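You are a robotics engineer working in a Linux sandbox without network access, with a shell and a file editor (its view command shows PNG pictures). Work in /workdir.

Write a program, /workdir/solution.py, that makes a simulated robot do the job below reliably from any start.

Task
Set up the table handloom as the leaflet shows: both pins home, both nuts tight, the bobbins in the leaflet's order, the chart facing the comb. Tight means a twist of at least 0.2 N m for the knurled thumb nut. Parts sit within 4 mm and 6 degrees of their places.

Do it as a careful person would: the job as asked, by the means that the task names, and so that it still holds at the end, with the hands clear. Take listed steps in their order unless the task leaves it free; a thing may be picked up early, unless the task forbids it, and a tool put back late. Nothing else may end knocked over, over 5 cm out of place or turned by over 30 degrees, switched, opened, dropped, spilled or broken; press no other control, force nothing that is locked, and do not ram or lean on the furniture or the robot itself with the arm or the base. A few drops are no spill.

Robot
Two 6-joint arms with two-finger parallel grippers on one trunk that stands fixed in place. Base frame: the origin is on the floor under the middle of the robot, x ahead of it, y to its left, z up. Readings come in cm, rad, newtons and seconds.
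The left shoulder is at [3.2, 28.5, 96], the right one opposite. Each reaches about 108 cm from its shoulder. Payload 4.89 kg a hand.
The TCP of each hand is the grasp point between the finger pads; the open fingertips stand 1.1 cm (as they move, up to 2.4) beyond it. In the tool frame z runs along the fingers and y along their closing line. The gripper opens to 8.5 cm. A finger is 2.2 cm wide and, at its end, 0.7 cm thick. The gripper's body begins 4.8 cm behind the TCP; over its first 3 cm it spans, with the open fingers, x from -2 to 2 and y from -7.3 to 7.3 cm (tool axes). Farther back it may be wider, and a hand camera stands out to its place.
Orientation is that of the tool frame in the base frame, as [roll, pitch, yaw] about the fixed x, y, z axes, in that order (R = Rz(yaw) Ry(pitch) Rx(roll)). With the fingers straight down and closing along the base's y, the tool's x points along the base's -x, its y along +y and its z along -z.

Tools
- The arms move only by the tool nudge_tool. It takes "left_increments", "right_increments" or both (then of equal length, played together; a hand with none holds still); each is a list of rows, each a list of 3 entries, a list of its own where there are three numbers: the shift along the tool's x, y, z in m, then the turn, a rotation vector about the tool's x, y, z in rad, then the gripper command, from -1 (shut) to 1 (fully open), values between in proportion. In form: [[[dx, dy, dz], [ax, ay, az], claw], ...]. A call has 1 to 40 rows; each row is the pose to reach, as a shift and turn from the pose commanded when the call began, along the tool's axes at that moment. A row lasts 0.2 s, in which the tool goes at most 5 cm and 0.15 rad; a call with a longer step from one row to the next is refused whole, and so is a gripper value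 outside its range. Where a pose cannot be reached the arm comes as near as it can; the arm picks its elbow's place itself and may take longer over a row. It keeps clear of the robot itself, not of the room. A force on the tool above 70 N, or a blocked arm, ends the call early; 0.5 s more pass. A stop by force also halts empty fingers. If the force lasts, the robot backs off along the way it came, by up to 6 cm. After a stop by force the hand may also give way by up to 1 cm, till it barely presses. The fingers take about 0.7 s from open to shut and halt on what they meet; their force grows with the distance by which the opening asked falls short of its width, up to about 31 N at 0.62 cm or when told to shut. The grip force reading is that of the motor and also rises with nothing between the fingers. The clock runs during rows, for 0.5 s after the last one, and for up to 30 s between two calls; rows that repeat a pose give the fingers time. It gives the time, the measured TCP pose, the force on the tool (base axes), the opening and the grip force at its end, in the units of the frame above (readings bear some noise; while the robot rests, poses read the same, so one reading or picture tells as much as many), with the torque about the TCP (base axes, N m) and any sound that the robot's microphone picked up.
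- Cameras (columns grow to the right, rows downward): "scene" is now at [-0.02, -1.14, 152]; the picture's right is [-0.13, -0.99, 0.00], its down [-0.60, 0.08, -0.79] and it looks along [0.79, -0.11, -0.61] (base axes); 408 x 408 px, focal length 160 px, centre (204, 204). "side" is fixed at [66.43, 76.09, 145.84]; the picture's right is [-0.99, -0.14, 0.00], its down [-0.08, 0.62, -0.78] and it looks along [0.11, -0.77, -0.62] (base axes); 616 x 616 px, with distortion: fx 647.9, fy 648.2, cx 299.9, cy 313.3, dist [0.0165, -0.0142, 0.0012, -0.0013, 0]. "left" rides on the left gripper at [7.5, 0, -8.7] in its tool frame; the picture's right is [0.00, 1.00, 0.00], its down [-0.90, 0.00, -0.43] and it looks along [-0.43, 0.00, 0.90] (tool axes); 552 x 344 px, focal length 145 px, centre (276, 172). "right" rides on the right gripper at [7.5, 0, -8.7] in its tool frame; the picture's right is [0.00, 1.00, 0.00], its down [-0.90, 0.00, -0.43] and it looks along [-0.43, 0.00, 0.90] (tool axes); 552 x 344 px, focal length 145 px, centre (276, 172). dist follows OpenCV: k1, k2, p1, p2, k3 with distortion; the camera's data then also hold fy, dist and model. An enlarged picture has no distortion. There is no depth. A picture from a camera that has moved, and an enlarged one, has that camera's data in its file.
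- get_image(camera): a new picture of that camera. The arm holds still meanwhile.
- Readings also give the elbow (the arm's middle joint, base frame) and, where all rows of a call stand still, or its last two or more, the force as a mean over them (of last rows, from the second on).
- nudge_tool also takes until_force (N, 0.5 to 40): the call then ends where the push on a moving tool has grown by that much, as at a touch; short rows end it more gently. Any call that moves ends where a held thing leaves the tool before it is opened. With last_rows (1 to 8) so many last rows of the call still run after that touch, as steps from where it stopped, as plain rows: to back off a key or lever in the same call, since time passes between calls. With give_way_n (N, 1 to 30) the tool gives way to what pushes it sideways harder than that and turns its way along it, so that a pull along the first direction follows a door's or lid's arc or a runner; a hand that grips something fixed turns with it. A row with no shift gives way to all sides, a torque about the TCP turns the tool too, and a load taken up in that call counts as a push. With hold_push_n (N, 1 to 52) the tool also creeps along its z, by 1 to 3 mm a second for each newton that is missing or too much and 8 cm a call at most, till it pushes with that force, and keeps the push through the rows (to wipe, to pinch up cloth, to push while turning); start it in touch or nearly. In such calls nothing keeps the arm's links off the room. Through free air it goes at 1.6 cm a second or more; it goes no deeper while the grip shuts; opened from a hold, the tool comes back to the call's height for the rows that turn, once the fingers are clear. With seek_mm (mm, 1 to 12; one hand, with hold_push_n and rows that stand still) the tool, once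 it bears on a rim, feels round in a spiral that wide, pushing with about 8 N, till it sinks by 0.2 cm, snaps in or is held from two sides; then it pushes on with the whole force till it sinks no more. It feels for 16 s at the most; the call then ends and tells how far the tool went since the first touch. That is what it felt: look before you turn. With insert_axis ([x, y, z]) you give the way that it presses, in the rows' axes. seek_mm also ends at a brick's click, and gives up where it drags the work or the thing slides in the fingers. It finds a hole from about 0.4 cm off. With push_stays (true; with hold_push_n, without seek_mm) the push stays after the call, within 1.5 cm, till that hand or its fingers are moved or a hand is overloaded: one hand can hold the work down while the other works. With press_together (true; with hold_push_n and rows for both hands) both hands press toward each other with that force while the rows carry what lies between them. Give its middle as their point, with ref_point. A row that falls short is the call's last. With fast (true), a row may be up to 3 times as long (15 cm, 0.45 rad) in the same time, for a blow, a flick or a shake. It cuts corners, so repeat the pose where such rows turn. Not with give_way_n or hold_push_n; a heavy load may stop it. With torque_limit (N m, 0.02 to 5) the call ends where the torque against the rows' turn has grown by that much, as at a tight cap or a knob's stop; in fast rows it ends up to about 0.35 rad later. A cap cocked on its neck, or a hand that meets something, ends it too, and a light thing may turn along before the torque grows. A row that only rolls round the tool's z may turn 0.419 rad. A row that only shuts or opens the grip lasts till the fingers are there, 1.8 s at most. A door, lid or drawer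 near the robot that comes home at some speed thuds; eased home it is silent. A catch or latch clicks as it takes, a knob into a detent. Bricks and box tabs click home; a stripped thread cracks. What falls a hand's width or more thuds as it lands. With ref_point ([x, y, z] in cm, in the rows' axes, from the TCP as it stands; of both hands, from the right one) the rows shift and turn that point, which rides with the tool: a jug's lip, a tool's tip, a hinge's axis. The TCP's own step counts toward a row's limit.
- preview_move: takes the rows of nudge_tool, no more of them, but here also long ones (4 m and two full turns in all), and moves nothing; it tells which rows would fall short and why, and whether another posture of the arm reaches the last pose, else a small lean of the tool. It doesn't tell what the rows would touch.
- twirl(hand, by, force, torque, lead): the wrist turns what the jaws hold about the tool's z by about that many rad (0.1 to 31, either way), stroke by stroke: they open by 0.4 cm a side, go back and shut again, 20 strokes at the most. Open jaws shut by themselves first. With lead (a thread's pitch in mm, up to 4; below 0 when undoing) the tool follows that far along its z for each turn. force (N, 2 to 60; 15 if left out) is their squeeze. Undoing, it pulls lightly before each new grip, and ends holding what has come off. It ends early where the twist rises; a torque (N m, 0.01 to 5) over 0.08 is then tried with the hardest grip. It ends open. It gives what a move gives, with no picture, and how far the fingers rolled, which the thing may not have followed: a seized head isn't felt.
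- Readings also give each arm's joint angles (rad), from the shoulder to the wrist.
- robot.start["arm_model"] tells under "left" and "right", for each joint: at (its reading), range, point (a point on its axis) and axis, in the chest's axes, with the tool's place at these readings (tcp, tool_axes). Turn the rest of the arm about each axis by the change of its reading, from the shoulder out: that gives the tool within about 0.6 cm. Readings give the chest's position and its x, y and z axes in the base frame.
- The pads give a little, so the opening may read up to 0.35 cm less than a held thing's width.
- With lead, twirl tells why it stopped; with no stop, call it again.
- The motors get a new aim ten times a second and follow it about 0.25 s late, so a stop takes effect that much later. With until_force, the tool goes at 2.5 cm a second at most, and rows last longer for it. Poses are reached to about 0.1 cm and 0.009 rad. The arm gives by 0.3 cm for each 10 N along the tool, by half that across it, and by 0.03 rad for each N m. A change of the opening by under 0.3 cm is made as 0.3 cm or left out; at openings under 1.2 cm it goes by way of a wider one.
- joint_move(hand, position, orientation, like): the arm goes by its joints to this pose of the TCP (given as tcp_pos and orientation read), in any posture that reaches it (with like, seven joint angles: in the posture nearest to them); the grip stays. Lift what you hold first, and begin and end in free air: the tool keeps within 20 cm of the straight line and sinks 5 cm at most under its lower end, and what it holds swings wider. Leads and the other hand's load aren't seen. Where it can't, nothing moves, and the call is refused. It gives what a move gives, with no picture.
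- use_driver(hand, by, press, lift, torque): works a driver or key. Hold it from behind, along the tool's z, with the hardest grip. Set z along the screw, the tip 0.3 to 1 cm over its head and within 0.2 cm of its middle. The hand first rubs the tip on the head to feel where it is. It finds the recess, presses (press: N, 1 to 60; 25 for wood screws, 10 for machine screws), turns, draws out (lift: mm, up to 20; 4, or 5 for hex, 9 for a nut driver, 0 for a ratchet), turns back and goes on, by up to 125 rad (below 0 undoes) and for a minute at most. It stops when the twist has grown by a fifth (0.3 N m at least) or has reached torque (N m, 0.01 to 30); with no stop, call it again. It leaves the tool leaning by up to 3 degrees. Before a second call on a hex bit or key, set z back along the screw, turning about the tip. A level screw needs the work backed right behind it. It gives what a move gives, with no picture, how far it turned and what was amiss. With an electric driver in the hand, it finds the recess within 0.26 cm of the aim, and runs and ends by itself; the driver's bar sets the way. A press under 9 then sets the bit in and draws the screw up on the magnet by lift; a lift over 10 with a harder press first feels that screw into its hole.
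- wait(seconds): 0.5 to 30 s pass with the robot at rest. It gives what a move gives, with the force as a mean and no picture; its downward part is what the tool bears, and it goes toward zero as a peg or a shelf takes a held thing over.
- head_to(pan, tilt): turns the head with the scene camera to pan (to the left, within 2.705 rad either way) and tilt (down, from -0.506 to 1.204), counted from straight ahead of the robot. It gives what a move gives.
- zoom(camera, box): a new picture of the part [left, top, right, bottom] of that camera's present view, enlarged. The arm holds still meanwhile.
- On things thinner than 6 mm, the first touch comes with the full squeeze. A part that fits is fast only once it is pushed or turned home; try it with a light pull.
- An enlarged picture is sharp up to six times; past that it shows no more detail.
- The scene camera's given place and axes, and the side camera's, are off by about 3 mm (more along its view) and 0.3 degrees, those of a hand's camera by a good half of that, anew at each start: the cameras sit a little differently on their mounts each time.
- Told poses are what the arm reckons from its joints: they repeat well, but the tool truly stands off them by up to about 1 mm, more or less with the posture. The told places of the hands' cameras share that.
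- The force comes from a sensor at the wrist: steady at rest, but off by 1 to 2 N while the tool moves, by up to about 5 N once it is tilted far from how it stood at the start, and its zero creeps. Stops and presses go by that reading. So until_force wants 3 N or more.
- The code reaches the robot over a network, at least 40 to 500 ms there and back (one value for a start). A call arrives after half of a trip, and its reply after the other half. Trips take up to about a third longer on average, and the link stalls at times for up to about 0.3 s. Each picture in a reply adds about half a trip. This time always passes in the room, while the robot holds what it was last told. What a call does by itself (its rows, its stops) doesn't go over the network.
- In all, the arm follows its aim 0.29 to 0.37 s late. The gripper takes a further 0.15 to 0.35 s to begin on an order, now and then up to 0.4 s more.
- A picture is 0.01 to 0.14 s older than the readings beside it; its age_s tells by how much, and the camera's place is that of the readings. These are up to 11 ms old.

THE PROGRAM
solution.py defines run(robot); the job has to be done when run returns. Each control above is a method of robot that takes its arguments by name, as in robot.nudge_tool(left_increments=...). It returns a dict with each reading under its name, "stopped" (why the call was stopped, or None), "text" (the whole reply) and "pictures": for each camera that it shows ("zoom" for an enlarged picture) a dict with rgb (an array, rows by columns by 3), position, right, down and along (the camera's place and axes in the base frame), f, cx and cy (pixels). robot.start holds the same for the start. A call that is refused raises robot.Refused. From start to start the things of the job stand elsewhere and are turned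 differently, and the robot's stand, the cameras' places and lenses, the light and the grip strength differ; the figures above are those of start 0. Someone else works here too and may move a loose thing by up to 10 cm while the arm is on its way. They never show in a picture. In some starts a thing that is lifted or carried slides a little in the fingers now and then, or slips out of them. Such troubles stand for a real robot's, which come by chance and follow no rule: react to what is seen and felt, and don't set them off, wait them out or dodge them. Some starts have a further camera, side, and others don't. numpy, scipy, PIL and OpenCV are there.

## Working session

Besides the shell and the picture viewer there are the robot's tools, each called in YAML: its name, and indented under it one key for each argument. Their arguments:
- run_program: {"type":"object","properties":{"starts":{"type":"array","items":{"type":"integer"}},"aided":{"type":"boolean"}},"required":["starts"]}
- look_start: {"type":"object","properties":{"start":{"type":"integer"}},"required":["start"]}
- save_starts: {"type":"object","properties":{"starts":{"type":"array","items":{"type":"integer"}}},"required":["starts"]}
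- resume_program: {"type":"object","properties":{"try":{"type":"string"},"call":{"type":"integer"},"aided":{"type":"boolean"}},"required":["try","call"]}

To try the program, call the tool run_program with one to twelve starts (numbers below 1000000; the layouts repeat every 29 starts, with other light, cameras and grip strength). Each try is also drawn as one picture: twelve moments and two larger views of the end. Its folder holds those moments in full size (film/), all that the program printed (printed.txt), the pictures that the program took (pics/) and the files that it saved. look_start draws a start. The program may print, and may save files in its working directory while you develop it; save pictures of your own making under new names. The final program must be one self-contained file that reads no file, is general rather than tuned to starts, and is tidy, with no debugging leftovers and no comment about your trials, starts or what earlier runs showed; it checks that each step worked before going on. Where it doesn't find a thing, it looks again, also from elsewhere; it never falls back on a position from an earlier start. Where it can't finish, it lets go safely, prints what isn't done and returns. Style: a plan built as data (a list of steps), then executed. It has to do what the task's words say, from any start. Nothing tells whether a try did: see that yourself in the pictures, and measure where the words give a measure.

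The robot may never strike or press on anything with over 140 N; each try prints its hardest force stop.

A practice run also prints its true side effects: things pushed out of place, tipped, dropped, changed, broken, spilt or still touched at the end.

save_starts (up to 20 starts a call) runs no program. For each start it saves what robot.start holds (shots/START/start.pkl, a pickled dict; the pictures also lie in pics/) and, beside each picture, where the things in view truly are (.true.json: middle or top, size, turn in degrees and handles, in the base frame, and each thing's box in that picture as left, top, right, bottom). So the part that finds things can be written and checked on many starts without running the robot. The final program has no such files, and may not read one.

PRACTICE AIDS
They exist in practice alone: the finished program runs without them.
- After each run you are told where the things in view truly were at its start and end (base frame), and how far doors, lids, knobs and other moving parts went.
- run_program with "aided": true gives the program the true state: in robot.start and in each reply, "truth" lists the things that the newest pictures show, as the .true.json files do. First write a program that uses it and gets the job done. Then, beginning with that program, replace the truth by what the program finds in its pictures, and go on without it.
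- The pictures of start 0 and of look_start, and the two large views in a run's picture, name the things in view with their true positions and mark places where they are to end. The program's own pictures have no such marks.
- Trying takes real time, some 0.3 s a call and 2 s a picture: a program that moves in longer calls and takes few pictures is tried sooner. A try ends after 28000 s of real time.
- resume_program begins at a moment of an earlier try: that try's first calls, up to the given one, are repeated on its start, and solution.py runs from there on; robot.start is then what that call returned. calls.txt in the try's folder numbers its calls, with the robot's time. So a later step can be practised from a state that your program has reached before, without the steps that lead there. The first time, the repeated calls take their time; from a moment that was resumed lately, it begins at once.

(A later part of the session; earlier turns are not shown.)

```bash
cd /workdir; wc -l src/*.py dev/*.py; cat src/a_geometry.py src/b_parts.py
```

```text
   204 src/a_geometry.py
   218 src/b_parts.py
   289 src/c_vision.py
   110 src/d_arm.py
   198 src/e_bench.py
   162 src/f_survey.py
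   128 src/g_steps.py
    50 dev/base.py
     6 dev/build.py
    12 dev/collect1.py
    22 dev/collect2.py
   103 dev/debug.py
     9 dev/dry.py
    21 dev/exp1.py
    18 dev/exp2.py
    21 dev/fake.py
    41 dev/geo.py
    43 dev/lib.py
    17 dev/mont.py
    29 dev/probe2.py
    40 dev/probe_lib.py
    12 dev/r1.py
    26 dev/s1.py
     8 dev/s2.py
     6 dev/s3.py
     7 dev/s4.py
     9 dev/s5.py
    32 dev/stub0.py
    11 dev/summ.py
    16 dev/t1.py
    31 dev/t2.py
    13 dev/t3.py
    52 dev/t4.py
     9 dev/t5.py
    18 dev/t6.py
    23 dev/t7.py
     7 dev/t8.py
    14 dev/t9.py
  2035 total
import functools
import heapq
import itertools
import math
from collections import namedtuple

import cv2
import numpy as np
from scipy.optimize import linear_sum_assignment
from scipy.spatial import ConvexHull
from scipy.spatial.transform import Rotation

X, Y, Z = np.eye(3)


class Trouble(Exception):
    """Something did not go as planned; the step may be tried again."""


# ---------------------------------------------------------------- rigid motions (cm, degrees)

def rigid(place=(0, 0, 0), axes=np.eye(3)):
    pose = np.eye(4)
    pose[:3, :3], pose[:3, 3] = axes, place
    return pose


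def shift(x=0.0, y=0.0, z=0.0):
    return rigid((x, y, z))


def turn(axis, degrees):
    return rigid(axes=Rotation.from_rotvec(unit(axis) * math.radians(degrees)).as_matrix())


def unit(vector):
    return vector / np.maximum(np.linalg.norm(vector, axis=-1, keepdims=True), 1e-12)


def inverse(pose):
    return rigid(-pose[:3, :3].T @ pose[:3, 3], pose[:3, :3].T)


def carry(pose, points):
    return np.asarray(points, float) @ pose[:3, :3].T + pose[:3, 3]


def from_twist(twist):
    return rigid(twist[:3], Rotation.from_rotvec(twist[3:]).as_matrix())


def to_twist(pose):
    return np.r_[pose[:3, 3], Rotation.from_matrix(pose[:3, :3]).as_rotvec()]


def blend(first, second, share):
    return first @ from_twist(share * to_twist(inverse(first) @ second))


def swing(start, end):
    """The least turn that takes one direction to another."""
    return turn(np.cross(start, end) + 1e-9 * crosswise(unit(start))[0], angle_between(start, end))


def gap_between(first, second):
    """Distance (cm) and angle (degrees) between two poses."""
    twist = to_twist(inverse(first) @ second)
    return np.linalg.norm(twist[:3]), math.degrees(np.linalg.norm(twist[3:]))


def angle_between(first, second):
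    return math.degrees(math.acos(np.clip(unit(first) @ unit(second), -1, 1)))


def heading(vector):
    return math.degrees(math.atan2(vector[1], vector[0]))


def crosswise(axis):
    """Two unit vectors square to the axis and to each other."""
    first = unit(np.cross(axis, np.where(np.abs(axis[..., :1]) < 0.8, X, Y)))
    return first, np.cross(axis, first)


# ---------------------------------------------------------------- shapes

class Shape:
    """A rigid thing made of convex pieces, with the edges that a camera can see on it."""

    def __init__(self, spacing=0.3):
        self.spacing = spacing
        self.pieces, self.skin = [], []
        self.creases, self.lines, self.rings = [], [], []

    def along(self, start, end):
        count = max(1, round(np.linalg.norm(end - start) / self.spacing))
        return start + np.outer((np.arange(count) + 0.5) / count, end - start)

    def solid(self, corners, edged=True):
        hull = ConvexHull(corners)
        self.pieces.append(np.unique(hull.equations.round(5), axis=0))
        self.skin += [hull.points, hull.points.mean(0)]
        for face, others in enumerate(hull.neighbors):
            for other in others[others > face]:
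                flatness = hull.equations[face, :3] @ hull.equations[other, :3]
                start, end = hull.points[np.intersect1d(hull.simplices[face], hull.simplices[other])]
                if flatness < 0.999:
                    self.skin.append(self.along(start, end)[1::2])
                if edged and flatness < 0.94:
                    self.creases += [np.r_[point, unit(end - start)] for point in self.along(start, end)]
        return self

    def box(self, xs, ys, zs, edged=True):
        return self.solid(list(itertools.product(xs, ys, zs)), edged)

    def slab(self, xs, outline, edged=True):
        """An outline in y and z, drawn out along x."""
        return self.solid([(x, y, z) for x in xs for y, z in outline], edged)

    def line(self, start, end):
        start, end = np.array([start, end], float)
        self.lines += [np.r_[point, unit(end - start)] for point in self.along(start, end)]

    def loop(self, corners):
        for start, end in itertools.pairwise(corners + corners[:1]):
            self.line(start, end)
        return self

    def circle(self, middle, axis, radius, store=None):
        first, second = crosswise(axis)
        count = max(10, round(2 * math.pi * radius / self.spacing))
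        for angle in np.arange(count) * 2 * math.pi / count:
            out = first * math.cos(angle) + second * math.sin(angle)
            (self.lines if store is None else store).append(np.r_[middle + radius * out, np.cross(axis, out)])
        return self

    def round(self, origin, axis, profile, rims=()):
        """A turned piece; the profile lists (place along the axis, radius), rims picks its sharp rows."""
        first, second = crosswise(axis)
        spokes = [first * math.cos(a) + second * math.sin(a) for a in np.arange(12) * math.pi / 6]
        self.solid([origin + at * axis + radius * spoke for at, radius in profile for spoke in spokes], False)
        for start, end in itertools.pairwise(np.array(profile, float)):
            if end[0] - start[0] > 0.25:
                slope = (end[1] - start[1]) / (end[0] - start[0])
                self.rings += [np.r_[origin + at * axis, axis, radius, slope] for at, radius in self.along(start, end)]
        for row in rims:
            self.circle(origin + profile[row][0] * axis, axis, profile[row][1], self.creases)
        return self

    def finish(self):
        faces = max(len(piece) for piece in self.pieces)
        self.planes = np.array([np.pad(piece, ((0, faces - len(piece)), (0, 0)), 'edge') for piece in self.pieces])
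        self.skin = np.vstack(self.skin)
        self.low, self.high = self.skin.min(0), self.skin.max(0)
        self.middle = (self.low + self.high) / 2
        self.reach = np.linalg.norm(self.skin - self.middle, axis=1).max()
        creases = np.reshape(self.creases, (-1, 6))
        first, second = crosswise(creases[:, 3:])
        buried = sum(self.clearance(creases[:, :3] + 0.06 * (first * math.cos(a) + second * math.sin(a))) < 0
                     for a in (np.arange(16) + 0.5) * math.pi / 8)
        self.edges = np.vstack([creases[(buried < 8) | ((buried > 8) & (buried < 15))], np.reshape(self.lines, (-1, 6))])
        self.rings = np.reshape(self.rings, (-1, 8))
        return self

    def clearance(self, points):
        """About how far each point lies outside the shape; below zero inside it."""
        return (self.planes[..., :3] @ points.T + self.planes[..., 3:]).max(1).min(0)

    def room(self, other, pose, enough):
        """The room, up to enough, between the shape and another that stands at this pose in its frame."""
        middle = carry(pose, other.middle)
        if np.linalg.norm(middle - np.clip(middle, self.low, self.high)) > other.reach + enough:
            return enough
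        for body, points in ((self, carry(pose, other.skin)), (other, carry(inverse(pose), self.skin))):
            near = points[((points > body.low - enough) & (points < body.high + enough)).all(1)]
            enough = min(enough, body.clearance(near).min(initial=enough))
        return enough

    def hides(self, points, eye):
        """Which points the shape covers for an eye, all in the shape's own frame."""
        rays = eye - points
        nearest = np.clip(((self.middle - points) * rays).sum(1) / (rays ** 2).sum(1), 0, 1)
        near = np.linalg.norm(points + nearest[:, None] * rays - self.middle, axis=1) < self.reach
        height = self.planes[..., :3] @ points[near].T + self.planes[..., 3:] + 0.015
        rate = self.planes[..., :3] @ rays[near].T + 1e-9
        crossing = -height / rate
        enter, leave = np.where(rate < 0, crossing, 0).max(1), np.where(rate > 0, crossing, 1).min(1)
        near[near] = (np.maximum(enter, 0) < np.minimum(leave, 1)).any(0)
        return near

    def outline(self, eye):
        """Points and directions of the edges and the round silhouettes seen from the eye."""
        middle, axis, radius, slope = np.split(self.rings, [3, 6, 7], axis=1)
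        height = ((eye - middle) * axis).sum(1, keepdims=True)
        across = eye - middle - height * axis
        cosine = (radius + slope * height) / np.linalg.norm(across, axis=1, keepdims=True)
        sine = np.sqrt(np.clip(1 - cosine ** 2, 0, 1))
        found = [self.edges]
        for side in (-1, 1):
            out = cosine * unit(across) + side * sine * np.cross(axis, unit(across))
            found.append(np.hstack([middle + radius * out, unit(axis + slope * out)])[sine[:, 0] > 0.3])
        found = np.vstack(found)
        found = found[~self.hides(found[:, :3], eye)]
        return found[:, :3], found[:, 3:]


# ---------------------------------------------------------------- the kit
# Loom frame: origin under the middle of the base, x to the weaver's right, y to the back, z up.

POST_X, PLATE_TOP, SOCKET_TOP, SOCKET_FACE, SLOT_TOP, PIN_Z = 10.5, 1.8, 5.2, 2.53, 3.0, 3.4
COMB_Y, CHART_Y = -5.62, 5.62
POST_LENGTH, STUD_LENGTH, HOOK_Y, HOOK_SEATS = 20.0, 2.2, 2.08, (6.2, 11.6, 16.6)
PIN_HEAD, PIN_SHANK = 2.4, 5.6
RAIL_THICKNESS, PEG_LENGTH, PEG_XS = 1.2, 2.4, (-7.5, -4.5, -1.5, 1.5, 4.5, 7.5)
NUT_RADIUS, NUT_HEIGHT, BOBBIN_RADIUS, BOBBIN_HEIGHT = 1.3, 1.8, 1.2, 3.6
SQUARE = ((-1, -1), (1, -1), (1, 1), (-1, 1))


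def add_pocket(shape, x, y, inner, wall, foot, top):
    """Four walls round an opening whose mouth is chamfered."""
    outer = np.add(inner, wall)
    for side in (-1, 1):
        cuts = [[(side * near, foot), (side * far, foot), (side * far, top), (side * (near + 0.22), top),
                 (side * near, top - 0.25)] for near, far in zip(inner, outer)]
        shape.solid([(x + a, y + b, z) for a, z in cuts[0] for b in (-outer[1], outer[1])], False)
        shape.solid([(x + a, y + b, z) for b, z in cuts[1] for a in (-inner[0], inner[0])], False)
    for half, z in ((outer, top), (outer, foot), (inner, top - 0.25)):
        shape.loop([(x + a * half[0], y + b * half[1], z) for a, b in SQUARE])
    for a, b in SQUARE:
        shape.line((x + a * outer[0], y + b * outer[1], foot), (x + a * outer[0], y + b * outer[1], top))


def base_shape():
    shape = Shape(0.4).box((-13.43, 13.43), (-7.14, 7.14), (0.05, PLATE_TOP - 0.05))
    for x in (-POST_X, POST_X):
        add_pocket(shape, x, 0, (0.82, 1.52), 1.0, PLATE_TOP - 0.05, SOCKET_TOP)
        for y in (-SOCKET_FACE, SOCKET_FACE):
            shape.loop([(x + a * 0.46, y, PIN_Z + b * 0.46) for a, b in SQUARE])
    add_pocket(shape, 0, COMB_Y, (1.87, 0.37), 0.5, PLATE_TOP - 0.05, SLOT_TOP)
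    add_pocket(shape, 0, CHART_Y, (4.1, 0.26), 0.5, PLATE_TOP - 0.05, SLOT_TOP)
    return shape.finish()


def upright_shape():
    shape = Shape(0.4).box((-0.79, 0.79), (-1.49, 1.49), (0, POST_LENGTH))
    bracket = ((1.49, -1.4), (3.3, -0.6), (3.3, 0), (1.49, 0))
    lip = ((2.66, 0), (3.3, 0), (3.3, 1.3), (3.0, 1.3), (2.66, 0.9))
    for side, z in [(-1, seat) for seat in HOOK_SEATS] + [(1, HOOK_SEATS[1])]:
        for outline in (bracket, lip):
            shape.slab((-0.79, 0.79), [(side * y, z + up) for y, up in outline])
    return shape.round(POST_LENGTH * Z, Z, [(0, 0.29), (STUD_LENGTH - 0.1, 0.29), (STUD_LENGTH, 0.2)], [2]).finish()


def pin_shape():
    """The pin points along y; its origin is in the middle of the head's shoulder."""
    shape = Shape(0.2).box((-0.77, 0.77), (-PIN_HEAD, 0), (-0.77, 0.77))
    sections = ((0, 0.41), (PIN_SHANK - 0.2, 0.41), (PIN_SHANK, 0.22))
    return shape.solid([(a * half, y, b * half) for y, half in sections for a, b in SQUARE]).finish()


def comb_shape():
    shape = Shape(0.2).box((-1.8, 1.8), (-0.3, 0.3), (0, 3.2))
    return shape.round(0 * Z, Z, [(3.2, 0.6), (4.1, 0.8), (7.75, 0.8), (8.35, 0.5)], [3]).finish()


def chart_shape():
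    """The printed face looks along -y."""
    shape = Shape(0.3).box((-3.98, 3.98), (-0.2, 0.2), (0, 10))
    return shape.loop([(-3.5, -0.2, 1.09), (3.5, -0.2, 1.09), (3.5, -0.2, 9.6), (-3.5, -0.2, 9.6)]).finish()


def spindle(shape):
    return shape.round(0 * X, X, [(-11.9, 0.42), (-11.8, 0.5), (11.8, 0.5), (11.9, 0.42)], [0, 3])


def beam_shape():
    profile = [(-9.55, 0.88), (-9.32, 1.1), (9.32, 1.1), (9.55, 0.88)]
    return spindle(Shape(0.3)).round(0 * X, X, profile, [0, 3]).finish()


def rod_shape():
    shape = spindle(Shape(0.3))
    for start in (-9.55, 9.0):
        shape.round(0 * X, X, [(start, 0.9), (start + 0.55, 0.9)], [0, 1])
    return shape.finish()


def rail_shape():
    shape = Shape(0.3).box((-POST_X, POST_X), (-1.27, 1.27), (0, RAIL_THICKNESS))
    for x in (-POST_X, POST_X):
        shape.round(x * X, Z, [(0, 1.55), (RAIL_THICKNESS, 1.55)], [0, 1])
        shape.circle(x * X + RAIL_THICKNESS * Z, Z, 0.36)
    for x in PEG_XS:
        shape.round(x * X + RAIL_THICKNESS * Z, Z, [(0, 0.3), (PEG_LENGTH - 0.35, 0.3), (PEG_LENGTH, 0.15)], [2])
    return shape.finish()


def nut_shape():
    return Shape(0.15).round(0 * Z, Z, [(0, NUT_RADIUS), (NUT_HEIGHT, NUT_RADIUS)], [0, 1]).finish()


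def bobbin_shape():
    shape = Shape(0.2).round(0 * Z, Z, [(0, BOBBIN_RADIUS), (BOBBIN_HEIGHT, BOBBIN_RADIUS)], [0, 1])
    return shape.circle(BOBBIN_HEIGHT * Z, Z, 0.48).circle(0 * Z, Z, 0.48).finish()


TRAY_FLOOR, TRAY_RIM, RACK_TOP = 0.6, 1.4, 1.6


def tray(xs, ys):
    shape = Shape(0.6).box(xs, ys, (0, TRAY_FLOOR), False)
    for side, inward in ((0, 0.5), (1, -0.5)):
        shape.box((xs[side], xs[side] + inward), ys, (0, TRAY_RIM), False)
        shape.box(xs, (ys[side], ys[side] + inward), (0, TRAY_RIM), False)
        for z in (0.1, TRAY_RIM):
            shape.line((xs[side], ys[0] + 2, z), (xs[side], ys[1] - 2, z))
            shape.line((xs[0] + 2, ys[side], z), (xs[1] - 2, ys[side], z))
    return shape


POCKETS = (('upright', 4.5, 16.23), ('upright', -8.5, 16.23), ('comb', 7.5, 7.73), ('chart', -6.03, 7.73))


def holder_tray_shape():
    """The tray of the small parts, with pockets for those that stand on end."""
    shape = tray((-13.4, 13.45), (-10.3, 20.55))
    sizes = {'upright': ((0.85, 1.55), 0.95, 2), 'comb': ((1.87, 0.37), 0.5, 1.2), 'chart': ((4.1, 0.26), 0.5, 1.2)}
    for name, x, y in POCKETS:
        inner, wall, height = sizes[name]
        add_pocket(shape, x, y, inner, wall, TRAY_FLOOR, TRAY_FLOOR + height)
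    return shape.finish()


def rack_tray_shape():
    """The tray of the long parts, which lie along y between the lugs of two bars."""
    shape = tray((-15, 11.95), (-15.35, 15.35))
    for y in (-6, 6):
        shape.box((-13.5, 10.5), (y - 0.5, y + 0.5), (TRAY_FLOOR, RACK_TOP))
        shape.box((-6.6, 9.5), (y - 0.45, y + 0.45), (RACK_TOP + 0.1, RACK_TOP + 0.6), False)
    return shape.finish()


def on_sheet(x, y):
    """A point of the leaflet's leaning sheet, from the middle of its lower edge."""
    return (x, 0.5 * y, 0.7 + 0.866 * y)


def on_plan(x, y):
    """Where a point of the loom is drawn in the leaflet's view from above."""
    return on_sheet(15.15 + x / 3, 4.5 + y / 3)


def leaflet_shape():
    shape = Shape(1.2).slab((-21, 21), [on_sheet(0, 0)[1:], on_sheet(0, 29.7)[1:], (18, 0), (0, 0)], False)
    shape.loop([on_sheet(21 * a, 14.85 * (1 + b)) for a, b in SQUARE])
    shape.spacing = 0.3
    return shape.loop([on_plan(13.43 * a, 7.2 * b) for a, b in SQUARE]).finish()


# ---------------------------------------------------------------- kinds of things: how they lie and can be held

WIDEST = 8.5
Grip = namedtuple('Grip', 'pose width cost')
Kind = namedtuple('Kind', 'name shape twins keys grips rests')


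def fingertip(gap):
    """How far the fingertips stand beyond the TCP."""
    return math.sqrt(5.715 ** 2 - (gap / 2 - 0.49) ** 2) - 3.3


def grips_at(point, closing, width, cost=0.0, depths=(1.0, 0.5), leans=range(0, 360, 15)):
    """Tool poses that shut on a point of a part, from all round the closing line and to several depths."""
    found = []
    for across, lean, (rank, depth) in itertools.product((closing, -closing), leans, enumerate(depths)):
        ahead = carry(turn(closing, lean), X if closing[2] else -Z)
        axes = np.column_stack([np.cross(across, ahead), across, ahead])
        found.append(Grip(rigid(point, axes) @ shift(z=depth - fingertip(width)), width, cost + 0.3 * rank))
    return found


def spins(axis, step):
    return [turn(axis, angle) for angle in range(0, 360, step)]


def spindle_kind(name, shape, width, depths):
    twins = [end @ spin for end in spins(Z, 180) for spin in spins(X, 15)]
    grips = [grip for x in (0, -3.2, 3.2, -6.5, 6.5)
             for grip in grips_at(x * X, Y, width, abs(x) / 8, depths, (0, -20, 20, -40, 40))]
    return Kind(name, shape, twins, [-11.9 * X, 11.9 * X], grips, [np.eye(4)])


UPRIGHT = Kind('upright', upright_shape(), [np.eye(4)], [0 * Z, POST_LENGTH * Z, 3 * Y],
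               grips_at(18.4 * Z, X, 1.6) + grips_at(14 * Z, X, 1.6, 1) + grips_at(19.2 * Z, Y, 3, 1.5)
               + grips_at(14.05 * Z, Y, 3, 1.5) + grips_at(8.85 * Z, Y, 3, 2),
               [np.eye(4), turn(Y, 90), turn(Y, -90)])
PIN = Kind('pin', pin_shape(), spins(Y, 90), [-PIN_HEAD * Y, PIN_SHANK * Y],
           grips_at(-1.2 * Y, X, 1.6, depths=(0.6, 0.3, 0)), [np.eye(4)])
COMB = Kind('comb', comb_shape(), spins(Z, 180), [-1.8 * X, 1.8 * X, 8 * Z],
            grips_at(6.5 * Z, X, 1.6) + grips_at(6.5 * Z, Y, 1.6, 0.2), [np.eye(4), turn(X, 90)])
CHART = Kind('chart', chart_shape(), [np.eye(4)], [-4 * X, 4 * X, 10 * Z],
             grips_at(8.6 * Z, Y, 0.4) + grips_at((-2.6, 0, 8.6), Y, 0.4, 0.3) + grips_at((2.6, 0, 8.6), Y, 0.4, 0.3),
             [np.eye(4), turn(X, 90), turn(X, -90)])
BEAM = spindle_kind('beam', beam_shape(), 2.2, (0.8, 0.5))
ROD = spindle_kind('rod', rod_shape(), 1.0, (0.8, 0.5))
RAIL = Kind('head rail', rail_shape(), spins(Z, 180), [-POST_X * X, POST_X * X, 3 * Z],
            [grip for x in (0, -3, 3, -6, 6) for grip in grips_at((x, 0, 0.6), Y, 2.54, abs(x) / 6, (0.8, 0.4))],
            [np.eye(4), turn(X, 90), turn(X, 150), turn(X, 180)])
NUT = Kind('nut', nut_shape(), spins(Z, 15), [0 * Z, NUT_HEIGHT * Z],
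           grips_at(0.9 * Z, Y, 2.6, depths=(0.5, 0.2, -0.1)), [np.eye(4), turn(X, 90)])
BOBBIN = Kind('bobbin', bobbin_shape(), spins(Z, 15), [0 * Z, BOBBIN_HEIGHT * Z],
              grips_at(2.4 * Z, Y, 2.4, depths=(0.9, 0.5)), [np.eye(4), turn(X, 90)])
BASE, HOLDER, RACK, LEAFLET = (
    Kind(name, shape, [np.eye(4)], [shape.low, shape.high], [], [np.eye(4)])
    for name, shape in (('base', base_shape()), ('tray', holder_tray_shape()), ('rack', rack_tray_shape()),
                        ('leaflet', leaflet_shape())))


def misplacement(kind, pose, goal):
    """How far a thing's ends lie from where they belong, whichever way round it lies."""
    keys = np.column_stack([kind.keys, np.ones(len(kind.keys))]).T
    return np.linalg.norm((pose @ np.array(kind.twins) - goal) @ keys, axis=1).max(1).min()
```

```bash
cd /workdir; cat src/c_vision.py src/d_arm.py
```

```text
# ---------------------------------------------------------------- pictures and model fitting
# A spread is the doubt in a pose: three shifts (cm) and three turns (degrees), in the axes of its anchor.

ON_TABLE = (0.6, 0.6, 0.08, 0.3, 0.3, 3)
ON_LOOM = (0.06, 0.06, 0.04, 0.5, 0.5, 0.7)
IN_HAND = (0.15, 0.05, 0.15, 0.4, 0.8, 0.5)
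STANDING = (0.3, 0.3, 0.1, 0.12, 0.12, 0.5)
FLAT = (0.6, 0.6, 0.003, 0.01, 0.01, 3)
ASTRAY = (0.6, 0.6, 0.6, 6, 6, 6)
HAND_CAMERA = (0.15, 0.15, 0.15, 0.2, 0.2, 0.2)
HEAD_CAMERA = (0.4, 0.4, 0.6, 0.35, 0.35, 0.35)
FAINT, DIRECTIONS = 0.3, 10


class Body:
    """A pose that fitting may move; it rides on its anchor, if it has one."""

    def __init__(self, pose, spread=ASTRAY, shape=None, name='', kind=None):
        self.shape, self.name, self.kind, self.support, self.colour = shape, name, kind, 0.0, None
        self.put(pose, spread)

    @property
    def frame(self):
        return self.anchor.pose if self.anchor else np.eye(4)

    @property
    def pose(self):
        return self.frame @ self.local

    @property
    def middle(self):
        return carry(self.pose, self.shape.middle)

    def put(self, pose, spread, anchor=None, pivot=None):
        self.anchor, self.spread = anchor, np.r_[spread[:3], np.radians(spread[3:])]
        self.pivot = pivot if pivot is not None else self.shape.middle if self.shape else np.zeros(3)
        self.local = self.prior = inverse(self.frame) @ pose

    def chain(self):
        return [self] + (self.anchor.chain() if self.anchor else [])

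    def drift(self):
        return np.r_[carry(self.local, self.pivot) - carry(self.prior, self.pivot),
                     to_twist(self.local @ inverse(self.prior))[3:]]

    def follow(self):
        """Lets the expected pose of a loose thing follow it along the table, at the same height and tilt."""
        x, y, _, _, _, yaw = self.drift()
        pivot = carry(self.prior, self.pivot)
        self.prior = shift(*pivot + (x, y, 0)) @ turn(Z, math.degrees(yaw)) @ shift(*-pivot) @ self.prior

    def nudge(self, twist):
        pivot = carry(self.local, self.pivot)
        self.local = shift(*pivot) @ from_twist(twist) @ shift(*-pivot) @ self.local


def told_pose(picture):
    axes = np.column_stack([picture['right'], picture['down'], picture['along']])
    return rigid(picture['position'], Rotation.from_matrix(axes).as_matrix())


def joined(tiles, axis):
    """Pictures set edge to edge, each as bright as the one before."""
    whole = np.float32(tiles[0])
    for tile in map(np.float32, tiles[1:]):
        gain = np.median((whole.take(-1, axis) + 10) / (tile.take(0, axis) + 10))
        whole = np.concatenate([whole, gain * tile], axis)
    return whole


class Camera:
    """A camera on the head or on a hand; its mount is how it truly sits against its told place."""

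    def __init__(self, robot, name, spread, carrier=None):
        picture = robot.start['pictures'][name]
        self.robot, self.name, self.focal = robot, name, picture['f']
        self.size = np.array(np.shape(picture['rgb'])[1::-1])
        self.place, self.mount = Body(np.eye(4)), Body(np.eye(4), spread)
        self.place.put(told_pose(picture), spread, carrier)

    def picture(self, points, zoom=1):
        """The part of the view that holds these points, in as many tiles as it takes to enlarge it by zoom."""
        local = carry(inverse(self.place.pose), points)
        pixels = np.clip(self.focal * local[:, :2] / np.maximum(local[:, 2:], 1) + self.size / 2, 0, self.size)
        span = np.ptp(pixels, axis=0)
        tile = self.size * np.clip((span / self.size).max(), 1 / 6, 1 / zoom)
        columns, rows = counts = np.ceil(span / tile - 0.05).astype(int).clip(1)
        corner = np.clip(pixels.min(0) + (span - counts * tile) / 2, 0, self.size - counts * tile)
        corners = [corner + tile * (column, row) for row in range(rows) for column in range(columns)]
        tiles = [self.robot.zoom(camera=self.name, box=np.r_[at, at + tile].tolist())['pictures']['zoom'] for at in corners]
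        strips = [joined([each['rgb'] for each in tiles[row * columns:][:columns]], 1) for row in range(rows)]
        return dict(tiles[0], rgb=joined(strips, 0))


class View:
    """A picture, its camera's mount, and the robot's own limbs as they stood in it."""

    def __init__(self, picture, mount, limbs):
        self.told, self.mount, self.limbs = told_pose(picture), mount, limbs
        self.focal, self.centre = picture['f'], np.array([picture['cx'], picture['cy']]) - 0.5
        self.tone = cv2.GaussianBlur(np.sqrt(picture['rgb'] + 6), (0, 0), 0.8)
        self.size = np.array(self.tone.shape[1::-1])

    @property
    def pose(self):
        return self.told @ self.mount.pose

    def project(self, points):
        pose = self.pose
        local = (points - pose[:3, 3]) @ pose[:3, :3]
        return self.focal * local[..., :2] / np.maximum(local[..., 2:], 0.5) + self.centre

    def inside(self, pixels, border=3):
        return ((pixels > border) & (pixels < self.size - 1 - border)).all(-1)

    def sample(self, pixels):
        grid = pixels.reshape(len(pixels), -1, 2).astype(np.float32)
        values = cv2.remap(self.tone, grid, None, cv2.INTER_LINEAR, borderMode=cv2.BORDER_REPLICATE)
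        return values.reshape(pixels.shape[:-1] + (-1,))

    def uncovered(self, points, others):
        free = self.inside(self.project(points))
        for shape, pose in self.limbs + [(other.shape, other.pose) for other in others]:
            back = inverse(pose)
            free[free] = ~shape.hides(carry(back, points[free]), carry(back, self.pose[:3, 3]))
        return free

    def outline(self, shape, pose):
        """The shape's edge points (own frame) that face the camera, and their normals in the picture."""
        eye = self.pose[:3, 3]
        points, directions = shape.outline(carry(inverse(pose), eye))
        step = self.project(carry(pose, points + 0.01 * directions)) - self.project(carry(pose, points))
        keep = np.linalg.norm(step, axis=1) * np.linalg.norm(carry(pose, points) - eye, axis=1) > 0.002 * self.focal
        return points[keep], unit(step[keep])[:, ::-1] * (1, -1)

    def edges_near(self, pixels, normals, span):
        """Offsets along each normal (pixels) and strengths of the four clearest edges within the span."""
        steps = np.arange(-math.ceil(span) - 2, math.ceil(span) + 3)
        line = pixels[:, None] + steps[None, :, None] * normals[:, None]
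        beside = normals[:, None, ::-1] * (1, -1)
        profile = sum(self.sample(line + offset * beside) for offset in (-1.5, 0, 1.5)) / 3
        slope = np.linalg.norm(profile[:, 2:] - profile[:, :-2], axis=2) / 2
        before, middle, after = slope[:, :-2], slope[:, 1:-1], slope[:, 2:]
        peaks = np.where((middle >= before) & (middle > after), middle, 0)
        offsets = steps[2:-2] + 0.5 * (before - after) / np.minimum(before - 2 * middle + after, -1e-6)
        best = np.argsort(-peaks, axis=1)[:, :4]
        return np.take_along_axis(offsets, best, 1), np.take_along_axis(peaks, best, 1)


def rarity(normals):
    """Weights that let a thing's few short edges count beside its many long ones."""
    return 1 / (((normals @ normals.T) ** 8).sum(1) + 8)


class Sighting:
    """The edges of one thing in one view, matched to edges of the picture."""

    def __init__(self, view, thing, others):
        self.view, self.thing = view, thing
        points, normals = view.outline(thing.shape, thing.pose)
        keep = view.uncovered(carry(thing.pose, points), [other for other in others if other is not thing])
        self.points, self.normals = points[keep], normals[keep]
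        self.scale = view.focal / np.linalg.norm(carry(thing.pose, self.points) - view.pose[:3, 3], axis=1)

    def match(self, slack):
        self.pixels = self.view.project(carry(self.thing.pose, self.points))
        self.width = np.maximum(slack * self.scale, 1.0)
        self.offsets, strength = self.view.edges_near(self.pixels, self.normals, min(2.5 * self.width.max(), 60))
        self.trust = strength ** 2 / (strength ** 2 + FAINT ** 2)

    def misses(self):
        """For each edge point: how far the picture's edge lies off (pixels) and how well it fits."""
        moved = ((self.view.project(carry(self.thing.pose, self.points)) - self.pixels) * self.normals).sum(1)
        miss = self.offsets - moved[:, None]
        weight = self.trust * np.exp(-0.5 * (miss / self.width[:, None]) ** 2)
        share = weight ** 2 / (np.sum(weight ** 2, axis=1, keepdims=True) + 1e-12)
        return (share * miss).sum(1), weight.max(1)

    def slopes(self, free):
        """How the edge points move along their normals for a twist of each free body."""
        camera, points = self.view.pose, carry(self.thing.pose, self.points)
        local = carry(inverse(camera), points)
        lateral = (self.normals * local[:, :2]).sum(1) / local[:, 2]
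        pull = self.view.focal / local[:, 2:] * np.column_stack([self.normals, -lateral]) @ camera[:3, :3].T
        movers = [(body, 1, body.frame, carry(body.pose, body.pivot)) for body in self.thing.chain()]
        slopes = np.zeros((len(points), len(free), 6))
        for body, sign, frame, pivot in movers + [(self.view.mount, -1, self.view.told, camera[:3, 3])]:
            if body in free:
                slopes[:, free.index(body)] = sign * np.hstack([pull @ frame[:3, :3],
                                                                np.cross(points - pivot, pull) @ frame[:3, :3]])
        return slopes.reshape(len(points), -1)


def adjust(free, seen, views, others, slacks=(0.3, 0.15, 0.08, 0.04)):
    """Moves the free bodies till the edges of the seen things lie on those of the pictures.

    Each seen thing's support is then the share of its edges that the pictures bear out."""
    for body in free:
        if body.shape and not body.anchor:
            body.follow()
    stiffness = np.concatenate([body.spread for body in free]) ** -2
    for stage, slack in enumerate(slacks):
        if stage % 2 == 0:
            sightings = [Sighting(view, thing, others) for thing in seen for view in views]
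            sightings = [sighting for sighting in sightings if len(sighting.points)]
        for sighting in sightings:
            sighting.match(slack)
        for _ in range(4):
            matrix, vector = np.diag(stiffness), -stiffness * np.concatenate([body.drift() for body in free])
            for sighting in sightings:
                (miss, weight), slopes = sighting.misses(), sighting.slopes(free)
                weighted = slopes.T * weight / ((0.1 * sighting.scale) ** 2 + 2)
                matrix, vector = matrix + weighted @ slopes, vector + weighted @ miss
            for body, twist in zip(free, np.linalg.solve(matrix, vector).reshape(-1, 6)):
                body.nudge(twist)
    for thing in seen:
        own = [(rarity(each.normals), each.misses()[1]) for each in sightings if each.thing is thing]
        thing.support = sum(share @ weight for share, weight in own) / (sum(share.sum() for share, _ in own) + 0.2)
    return sightings


class EdgeMap:
    """For each direction, how much more than by chance an edge runs within reach (pixels) of each place of a view."""

    def __init__(self, view, reach, known):
        self.view, self.pool = view, max(1, round(reach / 1.5))
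        unexplained = np.ones(view.tone.shape[:2], np.float32)
        for thing in known:
            cv2.fillConvexPoly(unexplained, cv2.convexHull(np.int32(view.project(carry(thing.pose, thing.shape.skin)))), 0.3)
        gx, gy = (cv2.Sobel(view.tone, cv2.CV_32F, *order, scale=1 / 8) for order in ((1, 0), (0, 1)))
        cosine, sine = (gx * gx - gy * gy).sum(2), 2 * (gx * gy).sum(2)
        power = np.hypot(cosine, sine)
        layers, window = [], np.ones((2 * round(reach) + 1,) * 2, np.uint8)
        for angle in np.arange(DIRECTIONS) * 2 * math.pi / DIRECTIONS:
            hit = np.maximum(2 * (cosine * math.cos(angle) + sine * math.sin(angle)) - power, 0) / (power + FAINT ** 2)
            hit = cv2.dilate(hit, window)[::self.pool, ::self.pool]
            layers.append(np.pad((hit - cv2.blur(hit, (21, 21))) * unexplained[::self.pool, ::self.pool], 1))
        self.height, self.layers = len(layers[0]), np.vstack(layers)

    def echo(self, shape, pose, offsets):
        """How well the shape's edges are borne out when it is shifted from the pose by each offset."""
        points, normals = self.view.outline(shape, pose)
        weights = np.cumsum(rarity(normals[::3]).repeat(3)[:len(normals)])
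        chosen = np.searchsorted(weights, (np.arange(48) + 0.5) / 48 * weights[-1])
        layer = np.round(np.arctan2(normals[chosen, 1], normals[chosen, 0]) / math.pi * DIRECTIONS) % DIRECTIONS
        back = inverse(self.view.pose)
        x, y, depth = np.float32(carry(back @ pose, points[chosen]).T[:, :, None]) + np.float32(back[:3, :3] @ offsets.T)[:, None]
        scale, (cx, cy) = self.view.focal / self.pool / np.maximum(depth, 1), np.float32(self.view.centre / self.pool + 1)
        rows = np.clip(scale * y + cy, 0, self.height - 1) + np.float32(self.height * layer[:, None])
        return cv2.remap(self.layers, scale * x + cx, rows, cv2.INTER_NEAREST).mean(0)


def ways_to_lie(kind, rests, yaws, step):
    """The poses that differ by more than step, each with the thing's middle over the origin and its foot at zero."""
    poses, marks = [], np.full((1, len(kind.keys), 3), 1e3)
    keys = np.array([carry(twin, kind.keys) for twin in kind.twins])
    for rest in rests:
        rest = shift(*-carry(rest, kind.shape.middle)[:2], -carry(rest, kind.shape.skin)[:, 2].min()) @ rest
        for pose in (turn(Z, yaw) @ rest for yaw in yaws):
            if np.linalg.norm(carry(pose, keys)[:, None] - marks, axis=-1).max(-1).min() > step:
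                poses.append(pose)
                marks = np.vstack([marks, carry(pose, keys[:1])])
    return poses


def likely_poses(kind, poses, low, high, step, views, known, count):
    """Of these poses, shifted all over the box from low to high, the count that the views bear out best."""
    middle = (low + high) / 2
    maps = [EdgeMap(view, 0.5 + 0.55 * step * view.focal / np.linalg.norm(middle - view.pose[:3, 3]), known)
            for view in views]
    tiles = [np.array_split(np.arange(start, end, step), math.ceil((end - start) / 32)) for start, end in zip(low[:2], high)]
    heights = np.linspace(low[2], high[2], 1 + round((high[2] - low[2]) / 0.7))
    ranked = []
    for xs, ys in itertools.product(*tiles):
        places = np.stack(np.meshgrid(xs, ys, heights), -1).reshape(-1, 3)
        centre = places.mean(0)
        for pose in poses:
            score = sum(each.echo(kind.shape, shift(*centre) @ pose, places - centre) for each in maps)
            for _ in range(count):
                best = score.argmax()
                ranked.append((score[best], shift(*places[best]) @ pose))
                score[np.abs(places[:, :2] - places[best, :2]).max(1) < 1.5] = -np.inf
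    found = []
    for _, pose in sorted(ranked, key=lambda pair: -pair[0]):
        if len(found) < count and all(misplacement(kind, pose, other) > 2 for other in found):
            found.append(pose)
    return found


# ---------------------------------------------------------------- the arms

DOWN = rigid(axes=np.diag([-1.0, 1.0, -1.0]))
LENS = rigid((7.5, 0, -8.7), np.array([[0, -0.902, -0.431], [1, 0, 0], [0, -0.431, 0.902]]))
UPPER_ARM, FOREARM, WRIST_ASIDE, WRIST_LINK, HAND_LENGTH = 42.5, 39.2, 13.4, 10.0, 24.2
Posture = namedtuple('Posture', 'elbow pitch sway roll forearm wrist')


def tool_axes(yaw=0.0, lean=0.0):
    """Fingers down with the camera toward the robot, then leant to point ahead and turned to the left."""
    return turn(Z, yaw) @ turn(Y, -lean) @ DOWN


@functools.cache
def hand_shape(gap):
    half, tip, crank = gap / 2, fingertip(gap), 0.8 * (1 - gap / WIDEST) - 0.12
    knee = np.array([3.7, -8.4]) + 3.17 * np.array([math.cos(crank), math.sin(crank)])
    pad = [(half, tip), (half + 0.7, tip), (half + 0.7, tip - 3.75), (half, tip - 3.75)]
    backing = [(half + 0.7, tip - 0.4), (half + 1.25, tip - 0.8), (half + 1.3, tip - 3.75), (half + 0.7, tip - 3.75)]
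    linkage = [(half + 0.1, tip - 3.75), (half + 1.4, tip - 3.7), (half + 3.2, tip - 4.7), knee + (0.1, 0.3),
               knee - (0.1, 0.6), (3, -9.5), (0.6, -7.8)]
    shape = Shape(0.3).box((-1.9, 1.9), (-3.9, 3.9), (-10, -4.8), False)
    for side, (wide, outline) in itertools.product((-1, 1), ((1.1, pad), (0.75, backing), (1.95, linkage))):
        shape.slab((-wide, wide), [(side * y, z) for y, z in outline], False)
    shape.solid(carry(LENS, list(itertools.product((-1.5, 1.5), (-1.5, 1.5), (-2.8, -0.6)))), False)
    shape.box((3.5, 7), (-1, 1), (-12.5, -9.6), False).box((-5.5, -3), (-2.2, 2.2), (-12.4, -8), False)
    shape.spacing = 1.0
    return shape.round(0 * Z, Z, [(-20, 3.9), (-8.5, 3.9)]).round(0 * Z, Z, [(-31, 5), (-20, 4.5)]).finish()


FOREARM_SHAPE = Shape(2).round(0 * Z, Z, [(-6, 6.5), (FOREARM + 4, 5)]).finish()
WRIST_SHAPE = (Shape(2).round(0 * Z, Z, [(-WRIST_LINK - 6, 5), (0, 5)])
               .round(-WRIST_LINK * Z, Y, [(-WRIST_ASIDE - 5, 5), (0, 5)]).finish())


class Arm:
    """One arm: its readings, its reach, its moves and its camera."""

    def __init__(self, robot, name, side):
        self.robot, self.name, self.side = robot, name, side
        self.root = np.array([6.0, 42.0 * side, 96.0])
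        self.hand, self.load, self.claw = Body(np.eye(4)), None, 1.0
        self.read(robot.start)
        self.camera = Camera(robot, name, HAND_CAMERA, self.hand)

    @property
    def pose(self):
        return self.hand.local

    def read(self, reply):
        axes = Rotation.from_euler('xyz', reply[f'{self.name}_orientation']).as_matrix()
        self.hand.local = rigid(reply[f'{self.name}_tcp_pos'], axes)
        self.gap = float(np.clip(reply[f'{self.name}_finger_gap'], 0, WIDEST))
        self.force = np.array(reply.get(f'{self.name}_mean force', reply[f'{self.name}_contact_force']))
        self.torque = np.array(reply[f'{self.name}_wrist_torque'])
        self.stopped = reply.get('stopped')
        return reply

    def posture(self, tool):
        """The elbow-up posture that gives a tool pose, or None if it lies too near a limit."""
        centre = tool[:3, 3] - HAND_LENGTH * tool[:3, 2] - self.root
        radius = math.hypot(centre[0], centre[1])
        if radius < 2 * WRIST_ASIDE:
            return None
        bearing = math.atan2(centre[1], centre[0]) + self.side * math.asin(WRIST_ASIDE / radius)
        plane = np.array([[math.cos(bearing), math.sin(bearing), 0], [-math.sin(bearing), math.cos(bearing), 0], Z])
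        (out, _, up), axes = plane @ centre, plane @ tool[:3, :3]
        slant = math.atan2(-axes[2, 2], axes[0, 2]) % (2 * math.pi)
        link = np.array([math.sin(slant), 0, math.cos(slant)])
        out, up = out - WRIST_LINK * link[0], up - WRIST_LINK * link[2]
        elbow = math.acos(np.clip((out ** 2 + up ** 2 - UPPER_ARM ** 2 - FOREARM ** 2) / (2 * UPPER_ARM * FOREARM), -1, 1))
        lift = math.atan2(out, up) - math.atan2(FOREARM * math.sin(elbow), UPPER_ARM + FOREARM * math.cos(elbow))
        pitch = (lift + elbow + math.pi - slant) % (2 * math.pi) - math.pi / 2
        sway, roll = math.asin(np.clip(axes[1, 2], -1, 1)), self.side * math.atan2(-link @ axes[:, 1], -link @ axes[:, 0])
        if not (0.28 < elbow < 2.6 and -0.9 < pitch < 3.6 and abs(sway) < 1.25 and abs(roll) < 2.9):
            return None
        frame = rigid(self.root, plane.T)
        forearm = frame @ shift(UPPER_ARM * math.sin(lift), 0, UPPER_ARM * math.cos(lift)) @ turn(Y, math.degrees(lift + elbow))
        across = -self.side * Y
        wrist = frame @ rigid(plane @ centre, np.column_stack([np.cross(across, link), across, link]))
        return Posture(elbow, pitch, sway, roll, forearm, wrist)

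    def limbs(self, tool=None, gap=None):
        """The shapes and poses of the hand, wrist and forearm."""
        tool = self.pose if tool is None else tool
        posture = self.posture(tool)
        links = [(WRIST_SHAPE, posture.wrist), (FOREARM_SHAPE, posture.forearm)] if posture else []
        return [(hand_shape(round(5 * (self.gap if gap is None else gap)) / 5), tool)] + links

    def move(self, waypoints, pace=4.0, rest=0, **options):
        """Goes through tool poses, easing in and out of each, at most pace cm a row."""
        poses, base = [], self.pose
        for start, end in itertools.pairwise([base] + list(waypoints)):
            distance, angle = gap_between(start, end)
            count = math.ceil(1.5 * max(distance / pace, angle / 7.5, 0.1))
            poses += [blend(start, end, share ** 2 * (3 - 2 * share)) for share in np.arange(1, count + 1) / count]
        poses += poses[-1:] * rest
        while poses:
            twists = [to_twist(inverse(base) @ pose) for pose in poses[:40]]
            twists = list(itertools.takewhile(lambda twist: np.linalg.norm(twist[3:]) < 2.8, twists))
            rows = [[(twist[:3] / 100).tolist(), twist[3:].tolist(), self.claw] for twist in twists]
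            reply = self.read(self.robot.nudge_tool(**{f'{self.name}_increments': rows}, **options))
            base, poses = poses[len(rows) - 1], [] if self.stopped else poses[len(rows):]
        return reply

    def set_gap(self, gap):
        self.claw = min(2 * gap / WIDEST - 1, 1.0)
        self.move([self.pose], rest=3)
```

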